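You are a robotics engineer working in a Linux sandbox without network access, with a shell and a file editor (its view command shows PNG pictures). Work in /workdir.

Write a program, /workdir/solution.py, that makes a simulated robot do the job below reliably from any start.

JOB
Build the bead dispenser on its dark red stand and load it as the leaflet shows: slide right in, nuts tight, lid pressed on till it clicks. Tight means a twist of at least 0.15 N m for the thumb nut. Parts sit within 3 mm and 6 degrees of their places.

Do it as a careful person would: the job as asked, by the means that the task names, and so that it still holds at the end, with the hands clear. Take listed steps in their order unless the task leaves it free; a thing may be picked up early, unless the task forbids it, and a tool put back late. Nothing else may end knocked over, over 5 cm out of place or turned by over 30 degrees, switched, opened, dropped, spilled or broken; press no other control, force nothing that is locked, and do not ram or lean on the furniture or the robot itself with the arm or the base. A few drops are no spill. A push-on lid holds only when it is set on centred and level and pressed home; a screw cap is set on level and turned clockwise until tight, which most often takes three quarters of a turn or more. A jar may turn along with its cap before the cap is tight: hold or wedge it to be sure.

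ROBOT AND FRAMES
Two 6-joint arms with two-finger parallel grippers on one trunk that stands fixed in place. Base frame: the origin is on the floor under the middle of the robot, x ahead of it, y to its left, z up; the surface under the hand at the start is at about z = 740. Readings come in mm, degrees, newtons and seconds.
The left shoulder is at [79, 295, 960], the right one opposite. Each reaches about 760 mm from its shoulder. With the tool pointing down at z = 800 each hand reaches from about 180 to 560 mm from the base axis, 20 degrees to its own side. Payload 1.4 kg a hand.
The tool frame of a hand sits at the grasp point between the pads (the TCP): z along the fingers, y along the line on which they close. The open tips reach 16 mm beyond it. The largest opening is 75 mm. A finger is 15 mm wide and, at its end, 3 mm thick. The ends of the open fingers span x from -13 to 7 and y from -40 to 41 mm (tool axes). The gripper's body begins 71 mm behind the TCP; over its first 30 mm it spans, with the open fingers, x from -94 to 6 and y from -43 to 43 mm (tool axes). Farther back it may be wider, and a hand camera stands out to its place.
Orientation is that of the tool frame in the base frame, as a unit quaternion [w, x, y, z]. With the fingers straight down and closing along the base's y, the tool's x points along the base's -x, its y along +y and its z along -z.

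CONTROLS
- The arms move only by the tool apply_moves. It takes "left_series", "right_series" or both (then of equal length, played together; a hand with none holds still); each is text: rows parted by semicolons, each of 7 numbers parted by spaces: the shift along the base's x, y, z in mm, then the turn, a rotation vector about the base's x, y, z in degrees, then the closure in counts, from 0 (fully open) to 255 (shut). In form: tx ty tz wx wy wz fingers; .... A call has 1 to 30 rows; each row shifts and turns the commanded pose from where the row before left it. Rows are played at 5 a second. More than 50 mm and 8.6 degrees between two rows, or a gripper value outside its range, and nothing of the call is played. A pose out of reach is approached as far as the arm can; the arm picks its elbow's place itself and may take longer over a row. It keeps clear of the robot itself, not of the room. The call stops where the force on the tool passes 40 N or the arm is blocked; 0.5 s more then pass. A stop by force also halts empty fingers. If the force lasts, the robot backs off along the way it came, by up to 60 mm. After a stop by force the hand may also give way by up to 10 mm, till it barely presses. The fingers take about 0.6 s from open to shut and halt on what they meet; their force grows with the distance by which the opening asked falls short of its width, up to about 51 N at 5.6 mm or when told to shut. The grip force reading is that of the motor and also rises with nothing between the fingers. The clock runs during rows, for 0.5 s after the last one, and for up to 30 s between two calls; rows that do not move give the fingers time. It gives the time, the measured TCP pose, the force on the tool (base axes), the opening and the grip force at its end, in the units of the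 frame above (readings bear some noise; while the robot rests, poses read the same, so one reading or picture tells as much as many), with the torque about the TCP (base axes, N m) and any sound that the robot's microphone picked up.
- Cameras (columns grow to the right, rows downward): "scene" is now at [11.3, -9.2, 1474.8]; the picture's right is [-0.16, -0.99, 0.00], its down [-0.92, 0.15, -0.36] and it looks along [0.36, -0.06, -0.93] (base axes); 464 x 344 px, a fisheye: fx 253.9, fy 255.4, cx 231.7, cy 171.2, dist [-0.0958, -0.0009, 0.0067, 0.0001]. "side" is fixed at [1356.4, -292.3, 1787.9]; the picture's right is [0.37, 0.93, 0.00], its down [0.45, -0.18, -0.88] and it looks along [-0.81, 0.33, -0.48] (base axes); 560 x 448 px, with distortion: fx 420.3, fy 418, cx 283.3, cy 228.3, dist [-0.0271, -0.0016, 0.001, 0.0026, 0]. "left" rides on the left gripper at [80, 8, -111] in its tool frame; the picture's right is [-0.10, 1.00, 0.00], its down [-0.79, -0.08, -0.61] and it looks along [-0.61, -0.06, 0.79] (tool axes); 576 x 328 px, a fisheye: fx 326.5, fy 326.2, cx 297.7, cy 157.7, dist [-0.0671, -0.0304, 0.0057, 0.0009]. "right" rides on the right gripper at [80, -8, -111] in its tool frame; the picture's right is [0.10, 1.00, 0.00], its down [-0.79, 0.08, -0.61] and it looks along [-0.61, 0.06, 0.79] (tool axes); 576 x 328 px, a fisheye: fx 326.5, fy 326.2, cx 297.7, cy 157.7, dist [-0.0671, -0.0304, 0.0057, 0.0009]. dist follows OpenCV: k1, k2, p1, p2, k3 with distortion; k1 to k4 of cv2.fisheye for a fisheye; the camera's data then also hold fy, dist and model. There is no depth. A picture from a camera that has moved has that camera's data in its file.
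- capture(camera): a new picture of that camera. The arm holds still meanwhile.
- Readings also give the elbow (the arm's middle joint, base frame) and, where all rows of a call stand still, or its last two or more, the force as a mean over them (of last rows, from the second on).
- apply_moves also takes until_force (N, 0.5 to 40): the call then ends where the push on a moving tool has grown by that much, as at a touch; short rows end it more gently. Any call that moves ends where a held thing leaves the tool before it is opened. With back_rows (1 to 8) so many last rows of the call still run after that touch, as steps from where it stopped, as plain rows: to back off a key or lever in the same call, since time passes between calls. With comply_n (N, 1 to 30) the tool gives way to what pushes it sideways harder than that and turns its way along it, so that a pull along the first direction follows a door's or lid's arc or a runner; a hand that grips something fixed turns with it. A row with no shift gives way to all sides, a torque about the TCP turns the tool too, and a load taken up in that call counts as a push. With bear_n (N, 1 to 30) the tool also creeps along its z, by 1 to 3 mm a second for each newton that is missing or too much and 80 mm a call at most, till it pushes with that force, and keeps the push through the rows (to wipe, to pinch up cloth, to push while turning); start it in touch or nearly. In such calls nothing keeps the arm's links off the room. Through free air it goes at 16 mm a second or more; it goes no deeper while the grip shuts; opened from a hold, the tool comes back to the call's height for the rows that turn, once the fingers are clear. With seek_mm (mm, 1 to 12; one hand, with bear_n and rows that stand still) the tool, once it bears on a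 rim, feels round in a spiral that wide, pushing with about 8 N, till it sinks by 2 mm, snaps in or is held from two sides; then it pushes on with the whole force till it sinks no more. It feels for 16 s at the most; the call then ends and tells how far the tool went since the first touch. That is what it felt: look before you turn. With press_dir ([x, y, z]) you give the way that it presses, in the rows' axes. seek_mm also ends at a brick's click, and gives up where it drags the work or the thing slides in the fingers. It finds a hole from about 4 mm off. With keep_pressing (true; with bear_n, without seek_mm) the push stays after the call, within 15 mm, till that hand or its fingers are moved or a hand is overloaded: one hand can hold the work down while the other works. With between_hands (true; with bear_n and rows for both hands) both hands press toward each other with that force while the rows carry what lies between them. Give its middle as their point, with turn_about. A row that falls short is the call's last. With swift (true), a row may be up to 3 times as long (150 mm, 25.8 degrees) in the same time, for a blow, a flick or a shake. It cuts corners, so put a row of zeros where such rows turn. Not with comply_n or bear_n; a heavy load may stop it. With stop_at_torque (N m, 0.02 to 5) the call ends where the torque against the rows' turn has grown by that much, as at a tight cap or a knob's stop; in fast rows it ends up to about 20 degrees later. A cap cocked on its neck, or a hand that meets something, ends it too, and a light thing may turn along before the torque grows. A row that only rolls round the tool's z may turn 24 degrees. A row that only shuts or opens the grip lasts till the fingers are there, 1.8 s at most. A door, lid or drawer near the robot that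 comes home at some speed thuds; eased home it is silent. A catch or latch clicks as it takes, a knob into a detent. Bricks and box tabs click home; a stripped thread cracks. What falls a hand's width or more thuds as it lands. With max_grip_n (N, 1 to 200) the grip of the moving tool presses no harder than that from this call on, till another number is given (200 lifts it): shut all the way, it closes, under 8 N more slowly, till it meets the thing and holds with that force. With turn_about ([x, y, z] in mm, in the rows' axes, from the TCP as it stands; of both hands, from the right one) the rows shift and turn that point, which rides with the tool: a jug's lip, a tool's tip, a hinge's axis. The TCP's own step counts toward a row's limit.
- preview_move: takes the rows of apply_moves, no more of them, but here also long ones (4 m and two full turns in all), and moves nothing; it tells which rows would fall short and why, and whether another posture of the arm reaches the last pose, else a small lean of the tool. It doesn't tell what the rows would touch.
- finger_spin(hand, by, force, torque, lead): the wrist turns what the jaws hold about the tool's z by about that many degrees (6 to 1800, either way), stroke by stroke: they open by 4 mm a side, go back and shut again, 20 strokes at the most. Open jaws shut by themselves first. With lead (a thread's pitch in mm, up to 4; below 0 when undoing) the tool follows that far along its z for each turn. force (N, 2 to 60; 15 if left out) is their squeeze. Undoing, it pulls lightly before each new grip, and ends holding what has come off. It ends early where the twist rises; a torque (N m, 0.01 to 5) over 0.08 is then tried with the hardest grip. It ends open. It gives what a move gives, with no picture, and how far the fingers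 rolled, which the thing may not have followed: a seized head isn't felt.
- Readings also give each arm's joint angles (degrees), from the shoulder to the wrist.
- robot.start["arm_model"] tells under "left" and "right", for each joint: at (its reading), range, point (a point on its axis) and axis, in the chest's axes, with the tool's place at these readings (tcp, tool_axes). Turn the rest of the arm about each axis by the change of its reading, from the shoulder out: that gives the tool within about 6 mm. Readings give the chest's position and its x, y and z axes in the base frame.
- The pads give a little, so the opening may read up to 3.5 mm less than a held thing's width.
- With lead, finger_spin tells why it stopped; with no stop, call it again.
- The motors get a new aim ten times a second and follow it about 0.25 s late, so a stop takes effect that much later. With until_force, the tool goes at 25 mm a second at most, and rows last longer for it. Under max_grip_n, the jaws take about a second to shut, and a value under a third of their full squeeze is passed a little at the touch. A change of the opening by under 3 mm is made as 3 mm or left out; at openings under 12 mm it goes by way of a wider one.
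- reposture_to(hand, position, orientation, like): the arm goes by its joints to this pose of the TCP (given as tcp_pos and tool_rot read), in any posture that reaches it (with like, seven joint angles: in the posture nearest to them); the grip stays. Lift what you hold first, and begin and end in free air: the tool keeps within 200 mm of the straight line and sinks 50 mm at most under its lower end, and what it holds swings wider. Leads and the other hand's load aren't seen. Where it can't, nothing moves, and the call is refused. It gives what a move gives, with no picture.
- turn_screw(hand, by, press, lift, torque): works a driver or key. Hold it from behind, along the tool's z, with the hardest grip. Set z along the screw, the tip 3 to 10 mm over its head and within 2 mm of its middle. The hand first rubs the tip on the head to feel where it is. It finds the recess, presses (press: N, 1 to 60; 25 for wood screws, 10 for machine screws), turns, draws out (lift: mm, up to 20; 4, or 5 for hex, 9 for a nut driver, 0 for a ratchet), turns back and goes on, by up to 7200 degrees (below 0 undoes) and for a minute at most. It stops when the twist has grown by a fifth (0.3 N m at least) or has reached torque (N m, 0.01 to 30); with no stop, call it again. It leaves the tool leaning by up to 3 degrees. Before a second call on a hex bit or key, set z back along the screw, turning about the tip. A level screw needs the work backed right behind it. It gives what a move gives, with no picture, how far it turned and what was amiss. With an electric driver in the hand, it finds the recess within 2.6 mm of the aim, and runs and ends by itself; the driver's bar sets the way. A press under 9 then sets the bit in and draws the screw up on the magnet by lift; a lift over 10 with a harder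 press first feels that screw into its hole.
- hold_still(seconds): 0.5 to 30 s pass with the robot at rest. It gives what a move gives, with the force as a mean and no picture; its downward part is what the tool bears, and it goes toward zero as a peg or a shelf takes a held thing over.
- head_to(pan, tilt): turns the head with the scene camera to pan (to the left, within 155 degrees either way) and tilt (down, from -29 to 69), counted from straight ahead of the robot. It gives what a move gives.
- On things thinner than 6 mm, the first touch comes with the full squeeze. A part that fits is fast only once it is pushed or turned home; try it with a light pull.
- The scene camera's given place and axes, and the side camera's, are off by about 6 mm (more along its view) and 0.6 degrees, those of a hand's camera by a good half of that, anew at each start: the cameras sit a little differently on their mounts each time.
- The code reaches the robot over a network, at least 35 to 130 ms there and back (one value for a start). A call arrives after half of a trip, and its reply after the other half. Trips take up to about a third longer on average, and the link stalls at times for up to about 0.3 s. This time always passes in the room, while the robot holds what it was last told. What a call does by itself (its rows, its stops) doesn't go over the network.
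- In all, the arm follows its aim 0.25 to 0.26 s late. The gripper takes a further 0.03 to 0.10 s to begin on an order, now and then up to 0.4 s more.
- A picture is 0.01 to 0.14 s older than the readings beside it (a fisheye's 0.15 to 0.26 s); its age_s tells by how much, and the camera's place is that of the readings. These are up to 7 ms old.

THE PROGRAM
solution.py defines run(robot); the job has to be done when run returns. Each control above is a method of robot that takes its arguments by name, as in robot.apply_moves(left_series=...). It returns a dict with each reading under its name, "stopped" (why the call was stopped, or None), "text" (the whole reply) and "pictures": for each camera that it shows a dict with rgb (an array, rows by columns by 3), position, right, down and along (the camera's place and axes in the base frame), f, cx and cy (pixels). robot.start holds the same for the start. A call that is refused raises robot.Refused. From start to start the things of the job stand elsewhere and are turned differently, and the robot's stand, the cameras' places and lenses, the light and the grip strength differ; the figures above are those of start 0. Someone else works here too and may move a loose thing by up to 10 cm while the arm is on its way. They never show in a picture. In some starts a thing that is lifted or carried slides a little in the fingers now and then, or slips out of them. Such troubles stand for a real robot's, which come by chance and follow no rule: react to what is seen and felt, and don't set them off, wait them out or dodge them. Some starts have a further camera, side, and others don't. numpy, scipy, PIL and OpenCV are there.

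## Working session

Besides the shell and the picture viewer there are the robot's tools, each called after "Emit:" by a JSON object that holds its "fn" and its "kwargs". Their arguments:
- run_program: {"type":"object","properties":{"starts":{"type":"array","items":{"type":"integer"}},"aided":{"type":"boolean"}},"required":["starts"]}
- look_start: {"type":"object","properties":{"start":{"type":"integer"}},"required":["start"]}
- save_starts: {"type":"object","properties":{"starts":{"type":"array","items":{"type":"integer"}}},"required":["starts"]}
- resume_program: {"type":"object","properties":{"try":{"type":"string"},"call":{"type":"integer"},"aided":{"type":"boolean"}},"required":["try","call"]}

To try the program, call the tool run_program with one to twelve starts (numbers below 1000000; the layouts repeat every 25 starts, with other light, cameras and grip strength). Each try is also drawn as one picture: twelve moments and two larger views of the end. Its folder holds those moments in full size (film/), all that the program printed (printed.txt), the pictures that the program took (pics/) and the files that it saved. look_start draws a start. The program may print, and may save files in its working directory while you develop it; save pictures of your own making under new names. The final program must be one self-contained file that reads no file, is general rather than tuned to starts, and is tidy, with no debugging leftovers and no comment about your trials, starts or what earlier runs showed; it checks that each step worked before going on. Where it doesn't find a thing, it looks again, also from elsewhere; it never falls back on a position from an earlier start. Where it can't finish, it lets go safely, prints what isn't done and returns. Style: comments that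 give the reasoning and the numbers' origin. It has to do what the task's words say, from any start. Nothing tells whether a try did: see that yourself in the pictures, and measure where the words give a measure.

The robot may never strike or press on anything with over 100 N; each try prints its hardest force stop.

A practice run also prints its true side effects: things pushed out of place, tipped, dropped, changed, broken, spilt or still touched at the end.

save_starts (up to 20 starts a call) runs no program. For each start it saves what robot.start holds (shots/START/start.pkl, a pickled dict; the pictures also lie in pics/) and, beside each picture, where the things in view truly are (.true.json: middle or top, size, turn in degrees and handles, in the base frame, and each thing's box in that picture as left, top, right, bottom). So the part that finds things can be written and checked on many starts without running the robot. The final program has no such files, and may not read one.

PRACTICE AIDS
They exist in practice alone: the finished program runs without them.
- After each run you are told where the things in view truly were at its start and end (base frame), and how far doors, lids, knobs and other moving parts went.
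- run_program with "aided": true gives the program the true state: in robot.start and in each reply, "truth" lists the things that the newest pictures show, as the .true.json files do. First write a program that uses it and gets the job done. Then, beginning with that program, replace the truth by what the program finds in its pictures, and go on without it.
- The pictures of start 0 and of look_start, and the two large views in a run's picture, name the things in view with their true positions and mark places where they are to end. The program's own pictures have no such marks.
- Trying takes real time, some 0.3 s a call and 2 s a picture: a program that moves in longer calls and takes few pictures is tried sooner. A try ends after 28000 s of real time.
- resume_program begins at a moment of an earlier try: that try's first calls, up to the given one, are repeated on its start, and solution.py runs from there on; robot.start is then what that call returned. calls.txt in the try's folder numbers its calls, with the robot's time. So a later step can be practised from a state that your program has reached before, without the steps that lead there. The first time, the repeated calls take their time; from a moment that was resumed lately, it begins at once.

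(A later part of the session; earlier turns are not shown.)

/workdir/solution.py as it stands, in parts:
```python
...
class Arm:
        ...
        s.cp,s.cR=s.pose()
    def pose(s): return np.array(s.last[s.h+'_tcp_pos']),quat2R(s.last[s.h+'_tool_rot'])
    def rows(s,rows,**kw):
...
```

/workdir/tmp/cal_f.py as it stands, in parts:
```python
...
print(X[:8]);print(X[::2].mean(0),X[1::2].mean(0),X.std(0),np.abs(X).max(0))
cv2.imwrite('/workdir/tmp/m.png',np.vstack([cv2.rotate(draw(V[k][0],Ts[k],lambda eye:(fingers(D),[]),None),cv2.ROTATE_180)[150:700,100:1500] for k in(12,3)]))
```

```bash
cd /workdir; df -h . | tail -1; mkdir -p src
cat > src/a_geom.py <<'E'
"""Builds the bead dispenser on its stand and loads it, in the leaflet's order.

Steps: slide, cover, two thumb nuts, catch cup, tube, three beads, lid.

The arms' readings are off by millimetres and degrees, while the fits have
about half a millimetre of play. So the stand, which is screwed to the table,
serves as a calibration target: every part is found, gripped and lined up by
fitting its outline in the hand cameras' pictures. The stand often lies beyond
the reach of a hand that points straight down, so grips lean; a part is set
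down with the lean that it was picked up with and so stays level.

Units are mm and degrees. Poses are 4x4 matrices, in the base frame unless
said otherwise. The sizes of the stand, the parts and the hand were measured
by fitting their outlines in pictures from several sides.
"""
import itertools

import cv2
import numpy as np
from scipy.spatial import ConvexHull
from scipy.spatial.transform import Rotation

TABLE = 740.0
UP = np.array([0.0, 0.0, 1.0])


# ------------------------------------------------------------------ geometry

def rot(vector):
    return Rotation.from_rotvec(np.radians(vector)).as_matrix()


def rotvec(R):
    return np.degrees(Rotation.from_matrix(R).as_rotvec())


def pose(p=(0, 0, 0), R=np.eye(3)):
    p, R = np.asarray(p, float), np.asarray(R, float)
    T = np.zeros(np.broadcast_shapes(p.shape[:-1], R.shape[:-2]) + (4, 4))
    T[..., :3, :3], T[..., :3, 3], T[..., 3, 3] = R, p, 1
    return T


def upright(p, yaw=0.0):
    return pose(p, rot(np.multiply.outer(yaw, UP)))


def inv(T):
    return np.linalg.inv(T)


def apply(T, points):
    return np.asarray(points, float) @ np.swapaxes(T[..., :3, :3], -1, -2) + (
        T[..., None, :3, 3] if T.ndim > 2 else T[:3, 3])


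def shifted(T, by):
    return pose(by) @ T


def twist(x, centre):
    """A turn by x[3:] about `centre`, then a shift by x[:3]."""
    R = rot(x[3:])
    return pose(x[:3] + centre - R @ centre, R)


def difference(A, B):
    """The shift and the turn that take pose B to pose A."""
    return np.r_[A[:3, 3] - B[:3, 3], rotvec(A[:3, :3] @ B[:3, :3].T)]


def yaw_of(T):
    return np.degrees(np.arctan2(T[1, 0], T[0, 0]))


def tilt_of(T):
    return np.degrees(np.arccos(np.clip(T[2, 2], -1, 1)))


def wrap(angle, period=360.0):
    return (angle + period / 2) % period - period / 2


def norm(v):
    return np.linalg.norm(v, axis=-1)


def ramp(x, zero, one):
    return np.clip((x - zero) / (one - zero), 0, 1)


# ---------------------------------------------------------------- kinematics
# Link sizes and joint ranges are those of robot.start["arm_model"], turned to
# all-zero readings. The "hand frame" has the tool's axes, but its origin is
# the pinch point, 8 mm beyond the TCP: the parts are only 13 to 20 mm high,
# and so they are held half way between the TCP and the fingertips.

SIDE = {"left": 1, "right": -1}
PINCH = pose([0, 0, 8.0])
JOINT_LOW = np.array([-148.0, -88, 2, -88, 2, -118])
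JOINT_HIGH = np.array([173.0, 118, 175, 88, 178, 118])
UPPER_ARM, FOREARM, WRIST_LINK = 264.0, np.hypot(60, 245), 74.0
WRIST_IN_HAND = np.array([-44.0, 0, -174.3])


def shoulder(side):
    return np.array([60.0, 300.0 * SIDE[side], 960.0])


def forward(side, q):
    """The hand frame at joint angles q."""
    s = SIDE[side]
    points = shoulder(side) + [[0, 0, 0], [20, 0, 0], [20, 0, 264], [-40, 0, 509],
                               [-40, 0, 583], [-40, 0, 583]]
    axes = np.array([[0, 0, -s], [0, 1, 0], [0, 1, 0], [0, 1, 0], [-s, 0, 0], [0, 1, 0]])
    T = np.eye(4)
    for point, R in zip(points, rot(axes * np.asarray(q)[:, None])):
        T = T @ pose(point - R @ point, R)
    R = np.array([[1.0, 0, 0], [0, 0, -s], [0, s, 0]])
    return T @ pose(points[5] - R @ WRIST_IN_HAND, R)


def joints(side, T):
    """Joint angles for one or many hand poses; NaN where out of reach."""
    x, z = T[..., :3, 0], T[..., :3, 2]
    wrist = T[..., :3, 3] + T[..., :3, :3] @ WRIST_IN_HAND - shoulder(side)
    azimuth = np.arctan2(wrist[..., 1], wrist[..., 0])
    out = np.stack([np.cos(azimuth), np.sin(azimuth), 0 * azimuth], -1)
    pitch = np.arctan2((z * out).sum(-1), z[..., 2]) % (2 * np.pi)
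    sideways = np.arcsin(np.clip((z * np.cross(UP, out)).sum(-1), -1, 1))
    r = norm(wrist[..., :2]) - 20 - WRIST_LINK * np.sin(pitch)
    h = wrist[..., 2] - WRIST_LINK * np.cos(pitch)
    c = (r * r + h * h - UPPER_ARM ** 2 - FOREARM ** 2) / (2 * UPPER_ARM * FOREARM)
    bend = np.arccos(np.where(np.abs(c) <= 1, c, np.nan))
    q2 = np.arctan2(r, h) - np.arctan2(FOREARM * np.sin(bend), UPPER_ARM + FOREARM * np.cos(bend))
    q3 = bend + np.arctan2(60, 245)
    x0 = out * np.cos(pitch)[..., None] - UP * np.sin(pitch)[..., None]
    roll = np.arctan2((x * np.cross(z, x0)).sum(-1), (x * x0).sum(-1))
    s = SIDE[side]
    return np.degrees(np.stack([-s * azimuth, q2, q3, pitch - q2 - q3,
                                np.pi / 2 + s * sideways, -s * roll], -1))


def slack(side, T):
    """Degrees left to the nearest joint limit; -99 where out of reach.

    The elbow is straight at 14 degrees. Its bend counts by a third, as the
    last 20 degrees of it add only 8 mm of reach.
    """
    q = joints(side, T)
    room = np.minimum(q - JOINT_LOW, JOINT_HIGH - q).min(-1)
    return np.nan_to_num(np.minimum(room, (q[..., 2] - 14) / 3), nan=-99)


def hand_at(point, yaw, lean):
    """Hand pose with level jaws, fingers leaning from straight down toward `yaw`."""
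    yaw, lean = np.broadcast_arrays(np.asarray(yaw, float), np.asarray(lean, float))
    turn = rot(np.multiply.outer(yaw, UP)) @ rot(np.multiply.outer(lean, [0, -1.0, 0]))
    return pose(point, turn @ np.diag([-1.0, 1, -1]))


def bearing(side, point):
    d = np.asarray(point)[:2] - shoulder(side)[:2]
    return np.degrees(np.arctan2(d[1], d[0]))


def radius(side, point):
    return norm(np.asarray(point)[..., :2] - shoulder(side)[:2])
E
cat > src/b_shapes.py <<'E'


# -------------------------------------------------------------------- shapes
# A shape is a set of convex solids, each of one colour, and of edges. Edge
# samples are rows of point, tangent and a flag: a crease (1) shows even with
# the same colour on both sides; other edges count only where colours differ.

NOTHING, RED, WOOD, PURPLE, GREEN, DARK, BRASS, WHITE, CLEAR, HAND = range(10)
FACETS = 24


def solid(planes):
    """Pads a convex solid's planes (outward normal, offset) to a common count."""
    planes = np.asarray(planes, float)
    return planes[np.minimum(np.arange(FACETS + 2), len(planes) - 1)]


def box(x0, x1, y0, y1, z0, z1):
    return solid([[-1, 0, 0, x0], [1, 0, 0, -x1], [0, -1, 0, y0],
                  [0, 1, 0, -y1], [0, 0, -1, z0], [0, 0, 1, -z1]])


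def cylinder(r, z0, z1, x=0.0, y=0.0):
    a = np.arange(FACETS) * 2 * np.pi / FACETS
    c, s = np.cos(a), np.sin(a)
    return solid(np.vstack([np.c_[c, s, 0 * a, -0.996 * r - c * x - s * y],
                            [[0, 0, -1, z0], [0, 0, 1, -z1]]]))


def hull(points):
    return solid(np.unique(ConvexHull(points).equations.round(5), axis=0))


def line(a, b, n, trim=3.0, crease=0):
    a, b = np.array(a, float), np.array(b, float)
    t = (b - a) / norm(b - a)
    along = np.linspace(trim, norm(b - a) - trim, n)
    return np.c_[a + along[:, None] * t, np.tile([*t, crease], (n, 1))]


def outline(corners, z, trim=3.0, crease=0):
    sides = zip(corners, corners[1:] + corners[:1])
    return np.vstack([line((*a, z), (*b, z), 3 + int(norm(np.subtract(a, b)) / 7), trim, crease)
                      for a, b in sides])


def corners_of(x0, x1, y0, y1):
    return [(x0, y0), (x1, y0), (x1, y1), (x0, y1)]


def circle(r, z, x=0.0, y=0.0, n=36, crease=0):
    a = np.arange(n) * 2 * np.pi / n
    c, s = np.cos(a), np.sin(a)
    return np.c_[x + r * c, y + r * s, z + 0 * a, -s, c, 0 * a, crease + 0 * a]


class Shape:
    """Solids and edges in a frame of their own, with z = 0 at the underside."""

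    def __init__(self):
        self.solids, self.colours, self.edges, self.rounds, self.ball = [], [], [], [], None

    def block(self, colour, x0, x1, y0, y1, z0, z1, trim=3.0):
        self.add(colour, box(x0, x1, y0, y1, z0, z1))
        corners = corners_of(x0, x1, y0, y1)
        self.edges += [outline(corners, z0, trim), outline(corners, z1, trim)]
        if z1 - z0 > 15:
            self.edges += [line((*c, z0), (*c, z1), int((z1 - z0) / 5)) for c in corners]
        return self

    def round(self, colour, r, z0, z1, x=0.0, y=0.0, crease=0):
        self.add(colour, cylinder(r, z0, z1, x, y))
        n = 40 if r > 9 else 20
        self.edges += [circle(r, z0, x, y, n, crease), circle(r, z1, x, y, n, crease)]
        self.rounds.append((r, z0, z1, x, y))
        return self

    def hole(self, r, z, x=0.0, y=0.0):
        self.edges.append(circle(r, z, x, y, 28 if r > 9 else 12))
        return self.add(DARK, cylinder(r, z - 0.1, z + 0.05, x, y))

    def add(self, colour, planes):
        self.solids.append(planes)
        self.colours.append(colour)
        return self

    def joined(self, other, offset):
        """This shape with another one set on it."""
        new = Shape()
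        new.solids = self.solids + [s @ pose(-np.array(offset)) for s in other.solids]
        new.colours = self.colours + other.colours
        new.edges = self.edges + [e + [*offset, 0, 0, 0, 0] for e in other.edges]
        x, y, z = offset
        new.rounds = self.rounds + [np.add(r, (0, z, z, x, y)) for r in other.rounds]
        return new

    def seen_from(self, eye):
        """Edge samples and solids; round things' flanks depend on the viewpoint."""
        edges, solids, colours = list(self.edges), list(self.solids), list(self.colours)
        for r, z0, z1, x, y in self.rounds:
            d = eye[:2] - [x, y]
            spread = np.arccos(min(1.0, r / max(norm(d), 1e-6)))
            for a in np.arctan2(d[1], d[0]) + np.array([spread, -spread]):
                foot = (x + r * np.cos(a), y + r * np.sin(a))
                edges.append(line((*foot, z0), (*foot, z1), 2 + int((z1 - z0) / 4), 1.0))
        if self.ball:
            # A ball looks like a disc that faces the eye.
            r = self.ball
            d = norm(eye - r * UP)
            z = (eye - r * UP) / d
            x = np.cross(z, [0.6, 0.8, 0.0])
            x /= norm(x)
            T = pose(r * UP + z * r * r / d, np.c_[x, np.cross(z, x), z])
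            rim = circle(r * np.sqrt(1 - (r / d) ** 2), 0)
            edges.append(np.c_[apply(T, rim[:, :3]), rim[:, 3:6] @ T[:3, :3].T, rim[:, 6]])
            solids.append(cylinder(r, -0.1, 0.1) @ inv(T))
            colours.append(PURPLE)
        return np.vstack(edges), np.array(solids), np.array(colours)


# The stand's frame: origin on the table under the middle of the block, x along
# the channel toward its open end, y away from the side with the chute.
BOARD_TOP, CHANNEL_FLOOR, BLOCK_TOP, COVER_TOP, STUD_TOP = 4.0, 60.0, 81.7, 87.7, 100.0
STUDS = ((45.0, 28.0), (-45.0, -28.0))
RING = (34.0, -76.0)


def stand_shape():
    s = Shape()
    s.add(WOOD, box(-75, 75, -107.8, 49.8, 0, BOARD_TOP))
    s.edges.append(outline(corners_of(-75, 75, -107.8, 49.8), BOARD_TOP, 4))
    s.add(RED, box(-59.8, 59.8, -39.8, 39.8, BOARD_TOP, CHANNEL_FLOOR))
    for wall in ((-59.8, 59.8, -39.8, -17.5), (-59.8, 59.8, 17.5, 39.8), (-59.8, -50.3, -20, 20)):
        s.add(RED, box(*wall, CHANNEL_FLOOR, BLOCK_TOP))
    corners = corners_of(-59.8, 59.8, -39.8, 39.8)
    channel = [(59.8, 17.5), (-50.3, 17.5), (-50.3, -17.5), (59.8, -17.5)]
    s.edges += [outline(corners, BOARD_TOP, 4), outline(corners, BLOCK_TOP - 0.2)]
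    s.edges += [line((*a, BLOCK_TOP - 0.2), (*b, BLOCK_TOP - 0.2), 10, 4, crease=1)
                for a, b in zip(channel, channel[1:])]
    s.edges += [line((*c, BOARD_TOP), (*c, BLOCK_TOP), 14, 4) for c in corners]
    s.add(PURPLE, box(20.5, 47.5, -53, -30, BOARD_TOP, 30))
    return s.hole(11.6, CHANNEL_FLOOR, 34.0)


def slide_shape():
    s = Shape().block(WOOD, -67.4, 67.4, -16.9, 16.9, 0, 21.4).hole(11.3, 21.4, -17.5)
    return s.round(PURPLE, 7.9, 27, 35.5, 56.5).add(PURPLE, cylinder(6.5, 21.4, 37, 56.5))


def cover_shape():
    s = Shape().block(PURPLE, -58, 58, -40, 40, 0, 6, trim=8).round(PURPLE, 17.5, 6, 20.7)
    for x, y in STUDS:
        s.hole(3.2, 6, x, y)
    return s.hole(14.1, 20.7)


def nut_shape():
    return Shape().round(BRASS, 11, 4.3, 13.7).add(BRASS, cylinder(7.5, 0, 4.3)).hole(3.1, 13.7)


def cup_shape():
    s = Shape().round(GREEN, 22, 0, 18.6)
    s.edges.append(circle(19.3, 18.6, n=24, crease=1))
    return s


def tube_shape():
    s = Shape().round(CLEAR, 13.7, 0, 66).round(WHITE, 20, 68, 74).round(WHITE, 18, 74, 81.7)
    s.edges.append(circle(15.5, 81.7, crease=1))
    return s


def bead_shape():
    s = Shape()
    s.ball = 10.0
    return s


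def finger_shape(opening):
    """The fingers' outline from the hand camera, in the hand frame."""
    s = Shape()
    for side in (1, -1):
        def at(x, out, z):
            return x, side * (opening / 2 + out), z - PINCH[2, 3]
        s.edges += [line(at(6.6, 2.6, 12.4), at(6.6, 5.4, -3), 10, 0, 1),
                    line(at(6.6, 6.85, -12), at(6.6, 11.6, -24), 6, 0, 1),
                    line(at(-19.85, 0.6, 0), at(-33.8, 0.6, -22), 12, 0, 1),
                    line(at(6.1, 0.6, 13.9), at(6.1, 1.2, 13.9), 4, 0, 1)]
    return s.add(HAND, box(0, 1, 0, 1, -400, -399))


def hand_solids(opening):
    """What the hand hides from its own camera, 1.5 mm larger all round."""
    solids = [box(-94, 8.5, -70, 70, -110, -62)]
    profile = ((8.5, -1.2, 17), (8.5, 4, 17), (-5, -1.2, 17), (-5, 4, 17), (-21, -1.2, 1),
               (8.5, -1.2, -60), (8.5, 24, -60), (8.5, 22, -40), (-62, -1.2, -60), (-62, 22, -60))
    for side in (1, -1):
        solids.append(hull([(x, side * (opening / 2 + out), z - PINCH[2, 3])
                            for x, out, z in profile]))
    return np.array(solids)


SHAPES = {"slide": slide_shape(), "cover": cover_shape(), "nut": nut_shape(), "cup": cup_shape(),
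          "tube": tube_shape(), "bead": bead_shape(), "lid": Shape().round(PURPLE, 20.8, 0, 12.6),
          "rest": Shape().block(WOOD, -75, 75, -25, 25, 0, 12)}
E
cat > src/c_vision.py <<'E'


# -------------------------------------------------------------------- vision

def first_hits(rays, solids, colours):
    """Colour and distance of what each unit ray from the origin meets first."""
    slope = (rays @ solids[:, :, :3].reshape(-1, 3).T).reshape(len(rays), *solids.shape[:2])
    slope[np.abs(slope) < 1e-9] = 1e-9
    t = -solids[:, :, 3] / slope
    enter = np.where(slope < 0, t, 0).max(2)
    distance = np.where(enter < np.where(slope > 0, t, np.inf).min(2), enter, np.inf)
    nearest = distance.min(1)
    return np.where(np.isfinite(nearest), colours[distance.argmin(1)], NOTHING), nearest


def sample(image, uv, how=cv2.INTER_LINEAR):
    uv = uv.astype(np.float32)
    return cv2.remap(image, uv[..., 0], uv[..., 1], how, borderMode=cv2.BORDER_REPLICATE)


class Lens:
    """The fisheye model of the head and hand cameras, in camera axes."""

    def __init__(self, picture):
        self.f = np.array([picture["f"], picture.get("fy", picture["f"])])
        self.centre = np.array([picture["cx"], picture["cy"]])
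        self.k = np.r_[np.asarray(picture.get("dist", [0] * 4), float)[3::-1], 1.0]
        self.size = np.array(picture["rgb"].shape[1::-1])

    def project(self, points):
        r = np.maximum(norm(points[..., :2]), 1e-9)
        angle = np.minimum(np.arctan2(r, points[..., 2]), 1.25)
        scale = angle * np.polyval(self.k, angle ** 2) / r
        return self.centre + self.f * points[..., :2] * scale[..., None]

    def rays(self, uv):
        xy = (uv - self.centre) / self.f
        angle = d = np.maximum(norm(xy), 1e-9)
        for _ in range(10):
            angle = np.minimum(d / np.polyval(self.k, angle ** 2), 1.3)
        return np.concatenate([xy * (np.sin(angle) / d)[..., None], np.cos(angle)[..., None]], -1)

    def shows(self, points, border=4):
        # Beyond 58 degrees off the axis the lens is dark and smeared.
        uv = self.project(points)
        return (((uv > border) & (uv < self.size - 1 - border)).all(-1)
                & (points[..., 2] > np.cos(np.radians(58)) * norm(points)))


def camera_pose(picture):
    u, _, v = np.linalg.svd(np.array([picture["right"], picture["down"], picture["along"]]).T)
    return pose(picture["position"], u @ v)


class Fit:
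    """A fitted pose, the share of the outline that was found, and its covariance."""

    def __init__(self, T, score=0.0, count=0, cov=None):
        self.T, self.score, self.count, self.cov = T, score, count, cov


class View:
    """One picture, with its camera's pose and the solids that block its sight."""

    # Brightness, red against green and blue against yellow. Colour counts for
    # more than brightness, so that shadows make weaker edges than things do.
    MIX = np.array([[0.33, 0.33, 0.33], [0.9, -0.9, 0], [-0.45, -0.45, 0.9]], np.float32)

    def __init__(self, picture, T, hand=None, opening=0.0):
        self.lens, self.T, self.hand, self.opening = Lens(picture), T, hand, opening
        self.rgb = cv2.GaussianBlur(picture["rgb"].astype(np.float32) / 255, (0, 0), 0.6)
        self.mixed = self.rgb @ self.MIX.T
        hue, saturation, value = cv2.split(cv2.cvtColor(self.rgb, cv2.COLOR_RGB2HSV))
        self.vivid = saturation * value / (value + 0.04)

        def tint(middle, half, pale, full):
            return ramp(np.abs(wrap(hue - middle)), half + 10, half) * ramp(self.vivid, pale, full)

        # How much each pixel looks like each colour. Hues hold under any light;
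        # glare only makes things paler. White and clear things have no map.
        self.looks = np.zeros((HAND + 1,) + hue.shape, np.float32)
        self.looks[RED] = tint(351, 13, 0.2, 0.42)
        self.looks[WOOD] = self.looks[BRASS] = tint(38, 16, 0.12, 0.32)
        self.looks[PURPLE] = tint(278, 24, 0.08, 0.26)
        self.looks[GREEN] = tint(140, 28, 0.2, 0.42)
        self.looks[DARK] = -np.log(self.mixed[..., 0] + 0.05) / 0.8

    def move_to(self, T):
        """Takes T as the camera's pose; the hand goes along."""
        if self.hand is not None:
            self.hand = T @ inv(self.T) @ self.hand
        self.T = T

    def blockers(self, others=()):
        """Solids in camera axes: the hand's own and those of (shape, pose) pairs."""
        found = [np.zeros((0, FACETS + 2, 4))]
        if self.hand is not None:
            found.append(hand_solids(self.opening) @ inv(self.hand) @ self.T)
        for shape, T in others:
            found.append(shape.seen_from((inv(T) @ self.T)[:3, 3])[1] @ inv(T) @ self.T)
        return np.concatenate(found)

    def scene(self, shape, T, blockers):
        """A shape's edges (own frame) and all solids (camera axes) with colours."""
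        local = inv(T) @ self.T
        edges, solids, colours = shape.seen_from(local[:3, 3])
        return edges, np.concatenate([solids @ local, blockers]), np.r_[colours, [HAND] * len(blockers)].astype(int)

    def in_picture(self, edges, T):
        """Pixels and pixel normals of edge samples."""
        local = inv(self.T) @ T
        uv = self.lens.project(apply(local, edges[:, :3]))
        along = self.lens.project(apply(local, edges[:, :3] + 0.5 * edges[:, 3:6])) - uv
        return uv, along[:, ::-1] * [1, -1] / (norm(along)[:, None] + 1e-9)

    def visible_edges(self, shape, T, blockers):
        """The edge samples in sight, and the colours due on their two sides."""
        edges, solids, colours = self.scene(shape, T, blockers)
        points = apply(inv(self.T) @ T, edges[:, :3])
        keep = self.lens.shows(points)
        edges, points = edges[keep], points[keep]
        uv, normal = self.in_picture(edges, T)
        rays = self.lens.rays(np.concatenate([uv - 0.9 * normal, uv + 0.9 * normal]))
        sides, distance = (a.reshape(2, -1) for a in first_hits(rays, solids, colours))
        # In sight means that on one side at least nothing lies in front of it.
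        keep = (distance.max(0) > norm(points) - 2.5) & (sides != HAND).all(0)
        keep &= (sides[0] != sides[1]) | (edges[:, 6] > 0)
        return edges[keep], sides[:, keep]

    def find_edges(self, uv, normal, sides, spread):
        """Offset along its normal, in pixels, of the likeliest edge; and its weight."""
        reach = np.ceil(2.5 * spread + 3)
        steps = np.arange(-reach, reach + 0.1, 0.5)
        grid = uv[:, None] + steps[:, None] * normal[:, None]
        along = 1.2 * (normal[:, ::-1] * [1, -1])[:, None]
        profile = sum(sample(self.mixed, grid + k * along, cv2.INTER_CUBIC) for k in (-1, 0, 1)) / 3
        strength = norm(profile[:, 6:-2] - profile[:, 2:-6])
        strength /= 0.7 * profile[..., 0].mean(1, keepdims=True) + 0.15
        # An edge is likelier where the expected colours lie on the expected sides.
        agree = np.zeros_like(strength)
        for colour in set(sides.ravel()) - {NOTHING, WHITE, CLEAR}:
            look = sample(self.looks[colour], grid)
            sign = (sides[1] == colour).astype(float) - (sides[0] == colour)
            agree += sign[:, None] * (look[:, 8:] - look[:, :-8])
        plain = (sides[0] == sides[1]) | np.isin(sides, (WHITE, CLEAR, BRASS)).any(0)
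        agree = np.clip(2 * agree + np.where(plain, 0.7, 0.25)[:, None], 0, 1)
        steps, inner = steps[5:-5], strength[:, 1:-1]
        peak = (inner >= strength[:, :-2]) & (inner > strength[:, 2:])
        merit = peak * ramp(inner, 0.02, 0.4) ** 0.5 * agree[:, 1:-1] * np.exp(-0.5 * (steps / spread) ** 2)
        i, j = np.arange(len(uv)), merit.argmax(1)
        a, b, c = strength[i, j], strength[i, j + 1], strength[i, j + 2]
        weight = ramp(b, 0.03, 0.12) * agree[i, j + 1] * (merit[i, j] > 0)
        offset = steps[j] + 0.25 * (a - c) / np.minimum(a - 2 * b + c, -1e-6)
        return np.where(weight > 0, offset, 0), weight

    def fit(self, shape, T0, doubt, others=(), spread=4.0, centre=None):
        """Fits a shape's outline, starting at the pose T0.

        `doubt` gives the standard deviations of T0 along and about the base
        axes (turning about `centre`), `spread` the likely error in pixels.
        """
        centre = T0[:3, 3] if centre is None else centre
        blockers, prior = self.blockers(others), np.diag(1 / np.square(doubt))
        x, T = np.zeros(6), T0
        spreads = [s for s in (16, 11, 8, 5.5, 4, 3, 2) if s <= spread] + [1.5, 1.2, 1.0]
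        for k, s in enumerate(spreads):
            if k % 3 == 0 or k == len(spreads) - 1:
                edges, sides = self.visible_edges(shape, T, blockers)
            if len(edges) < 8:
                return Fit(T0)
            uv, normal = self.in_picture(edges, T)
            offset, weight = self.find_edges(uv, normal, sides, s)
            points, to_camera = apply(T, edges[:, :3]), inv(self.T)
            moves = [np.broadcast_to(a, points.shape) for a in np.eye(3)]
            moves += [np.cross(np.radians(a), points - centre - x[:3]) for a in np.eye(3)]
            J = np.stack([((self.lens.project(apply(to_camera, points + 0.01 * m)) - uv) * normal).sum(1)
                          for m in moves], 1) / 0.01
            step = np.zeros(6)
            for k in range(5):
                # Cauchy weights let stray edges fade; a sample is good to about s pixels.
                w = weight / (1 + ((offset - J @ step) / ((0.5 if k else 2) * s)) ** 2) / s ** 2
                H = J.T @ (J * w[:, None]) + prior
                step = np.linalg.solve(H, J.T @ (w * offset) - prior @ x)
            x = x + step
            T = twist(x, centre) @ T0
        score = (weight * (np.abs(offset - J @ step) < 0.9)).mean()
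        return Fit(T, score, len(edges), np.linalg.inv(H))

    def fit_around(self, shape, T0, doubt, shifts, others=(), spread=4.0, centre=None):
        """The best of the fits that start `shifts` mm to either side across the line of sight."""
        best = Fit(T0)
        for a, b in sorted(itertools.product(shifts, shifts), key=norm):
            start = shifted(T0, self.T[:3, :2] @ [a, b])
            found = self.fit(shape, start, doubt, others, spread, centre)
            if found.score * found.count ** 0.5 > 1.03 * best.score * best.count ** 0.5:
                best = found
            if best.score > 0.8:
                break
        return best

    def colour_match(self, shape, T, colour, others=()):
        """How much the shape's visible area looks like `colour`, how much the band
        around it does, and which share of the area is in sight."""
        edges, solids, colours = self.scene(shape, T, self.blockers(others))
        points = apply(inv(self.T) @ T, edges[:, :3])
        uv = self.lens.project(points)
        low, high = uv.min(0), uv.max(0)
        pad = 0.12 * (high - low).max() + 2
        grid = np.stack(np.meshgrid(*np.linspace(low - pad, high + pad, 26).T), -1)
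        rays = self.lens.rays(grid.reshape(-1, 2))
        own = colours != HAND
        whole = first_hits(rays, solids[own], colours[own])[0]
        seen = np.where(self.lens.shows(rays, 1), first_hits(rays, solids, colours)[0], HAND)
        look = sample(self.looks[colour], grid).ravel()
        inside, outside = seen == colour, seen == NOTHING
        return (look[inside].sum() / max(inside.sum(), 1), look[outside].sum() / max(outside.sum(), 1),
                inside.sum() / max((whole == colour).sum(), 1))

    def sees(self, points, others=()):
        points = apply(inv(self.T), points)
        blockers = self.blockers(others)
        free = self.lens.shows(points)
        if len(blockers):
            hit = first_hits(points / norm(points)[:, None], blockers, np.full(len(blockers), HAND))[1]
            free &= hit > norm(points) - 2
        return free

    def on_level(self, uv, z):
        """Where the pixels' rays meet the level z."""
        rays = self.lens.rays(np.asarray(uv, float)) @ self.T[:3, :3].T
        return self.T[:3, 3] + rays * ((z - self.T[2, 3]) / np.minimum(rays[..., 2:], -1e-3))
E
cat > dev/tools.py <<'E'
import sys,glob,json,pickle,os,time
import numpy as np, cv2
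np.set_printoptions(precision=2,suppress=True,linewidth=170)
def load(extra=()):
    src=''.join(open(f).read() for f in sorted(glob.glob('/workdir/src/*.py')))
    open('/workdir/tmp/lib.py','w').write(src); sys.path.insert(0,'/workdir/tmp')
load()
from lib import *
def draw(v,shape,T,others=(),s=3,im=None,col=(0,255,0)):
    if im is None: im=cv2.resize((v.rgb[...,::-1]*255).astype(np.uint8),None,fx=s,fy=s,interpolation=cv2.INTER_CUBIC).copy()
    E,_=v.visible_edges(shape,T,v.blockers(others))
    if len(E):
        for u in v.in_picture(E,T)[0]: cv2.circle(im,tuple(np.round((u+.5)*s-.5).astype(int)),1 if s>1.5 else 0,col,-1)
    return im
def crop(v,im,p,s=3,w=200,h=150,flip=True):
    u=(v.lens.project(apply(inv(v.T),p))*s).astype(int);B=max(w,h)*2
    im=cv2.copyMakeBorder(im,B,B,B,B,0);u=np.clip(u+B,[w,h],[im.shape[1]-w,im.shape[0]-h])
    o=im[u[1]-h:u[1]+h,u[0]-w:u[0]+w]
    return cv2.rotate(o,cv2.ROTATE_180).copy() if flip else o.copy()
def label(im,t): cv2.putText(im,t,(3,14),0,.45,(0,0,0),3);cv2.putText(im,t,(3,14),0,.45,(0,255,255),1);return im
def grid(ims,cols,out='/workdir/tmp/m.png'):
    h=max(i.shape[0] for i in ims);w=max(i.shape[1] for i in ims);rows=(len(ims)+cols-1)//cols
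    M=np.zeros((rows*h,cols*w,3),np.uint8)
    for k,i in enumerate(ims): r,c=divmod(k,cols);M[r*h:r*h+i.shape[0],c*w:c*w+i.shape[1]]=i
    cv2.imwrite(out,M)
def read_pose(r,side):
    w,x,y,z=r[side+'_tool_rot'];return pose(r[side+'_tcp_pos'],Rotation.from_quat([x,y,z,w]).as_matrix())@PINCH
def truths(s):
    T={}
    for f in glob.glob(f'/workdir/shots/{s}/pics/*.true.json'):
        for t in json.load(open(f))['things']: T[(t['name'],tuple(t['centre']))]=t
    return list(T.values())
E
cat > tmp/t.py <<'E'
import sys; sys.path.insert(0,'/workdir/dev')
from tools import *
ST=stand_shape()
def find_stand(v):
    n,lab,stats,cen=cv2.connectedComponentsWithStats((v.looks[RED]>.5).astype(np.uint8));best=Fit(None)
    for k in range(1,n):
        p=v.on_level(cen[k],TABLE+50);d=norm(p-v.T[:3,3]);area=stats[k,4]*(d/v.lens.f[0])**2
        if not 2500<area<25000 or norm(p[:2])>950 or p[0]<100: continue
        for yaw in range(-180,1,20):
            f=v.fit(ST,upright([p[0],p[1],TABLE],yaw),[20,20,3,.3,.3,15],spread=4)
            if f.count>60 and f.score>best.score: best=f
    return best
ims=[];S={}
for s in range(20):
    d=pickle.load(open(f'/workdir/shots/{s}/start.pkl','rb'));p=d['pictures']['scene'];v=View(p,camera_pose(p));t=time.time()
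    f=find_stand(v)
    if f.T is None: print(s,'none');continue
    print(s,f.T[:3,3].round(),round(yaw_of(f.T),1),round(f.score,2),f.count,[int(radius(a,f.T[:3,3])) for a in SIDE],round(time.time()-t,1));S[s]=f.T
    ims.append(label(crop(v,draw(v,ST,f.T,s=4),f.T[:3,3],4,150,150,False),str(s)))
grid(ims,6);pickle.dump(S,open('/workdir/tmp/stands.pkl','wb'))
E
python3 tmp/t.py
```

```text
/dev/vda        252G  1.6G   80G   2% /
0 [518.  77. 740.] -89.4 0.52 244 [509, 592] 0.3
1 [555. 222. 738.] -89.7 0.88 213 [501, 719] 0.3
2 [603.  -7. 741.] -89.3 0.82 238 [623, 616] 0.1
3 [556.  28. 737.] -91.4 0.88 244 [565, 595] 0.1
4 [ 529. -270.  738.] -134.7 0.7 213 [738, 470] 0.3
5 [510. -28. 738.] -89.5 0.63 238 [556, 525] 0.2
6 [567. 121. 740.] -90.2 0.89 227 [537, 658] 0.1
7 [621. 134. 742.] -89.7 0.55 203 [584, 709] 0.1
8 [408. 454. 742.] -45.3 0.6 239 [380, 830] 0.1
9 [ 563. -302.  743.] -135.1 0.89 211 [784, 502] 0.3
10 [542.  27. 742.] -89.7 0.79 246 [553, 582] 0.1
11 [228. 845. 738.] -105.2 0.31 265 [570, 1157] 0.3
12 [507. 145. 740.] -89.8 0.69 226 [473, 630] 0.1
13 [511. 197. 738.] -90.7 0.82 212 [462, 671] 0.1
14 [504.  79. 740.] -89.7 0.69 238 [495, 583] 0.1
15 [547. 136. 740.] -89.0 0.66 245 [514, 653] 0.1
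16 [508.  35. 743.] -90.2 0.89 239 [520, 559] 0.2
17 [ 421. -371.  740.] -134.5 0.74 242 [762, 367] 0.8
18 [555. 193. 740.] -90.4 0.8 210 [506, 698] 0.1
19 [556. 133. 739.] -89.1 0.79 219 [523, 658] 0.1
```

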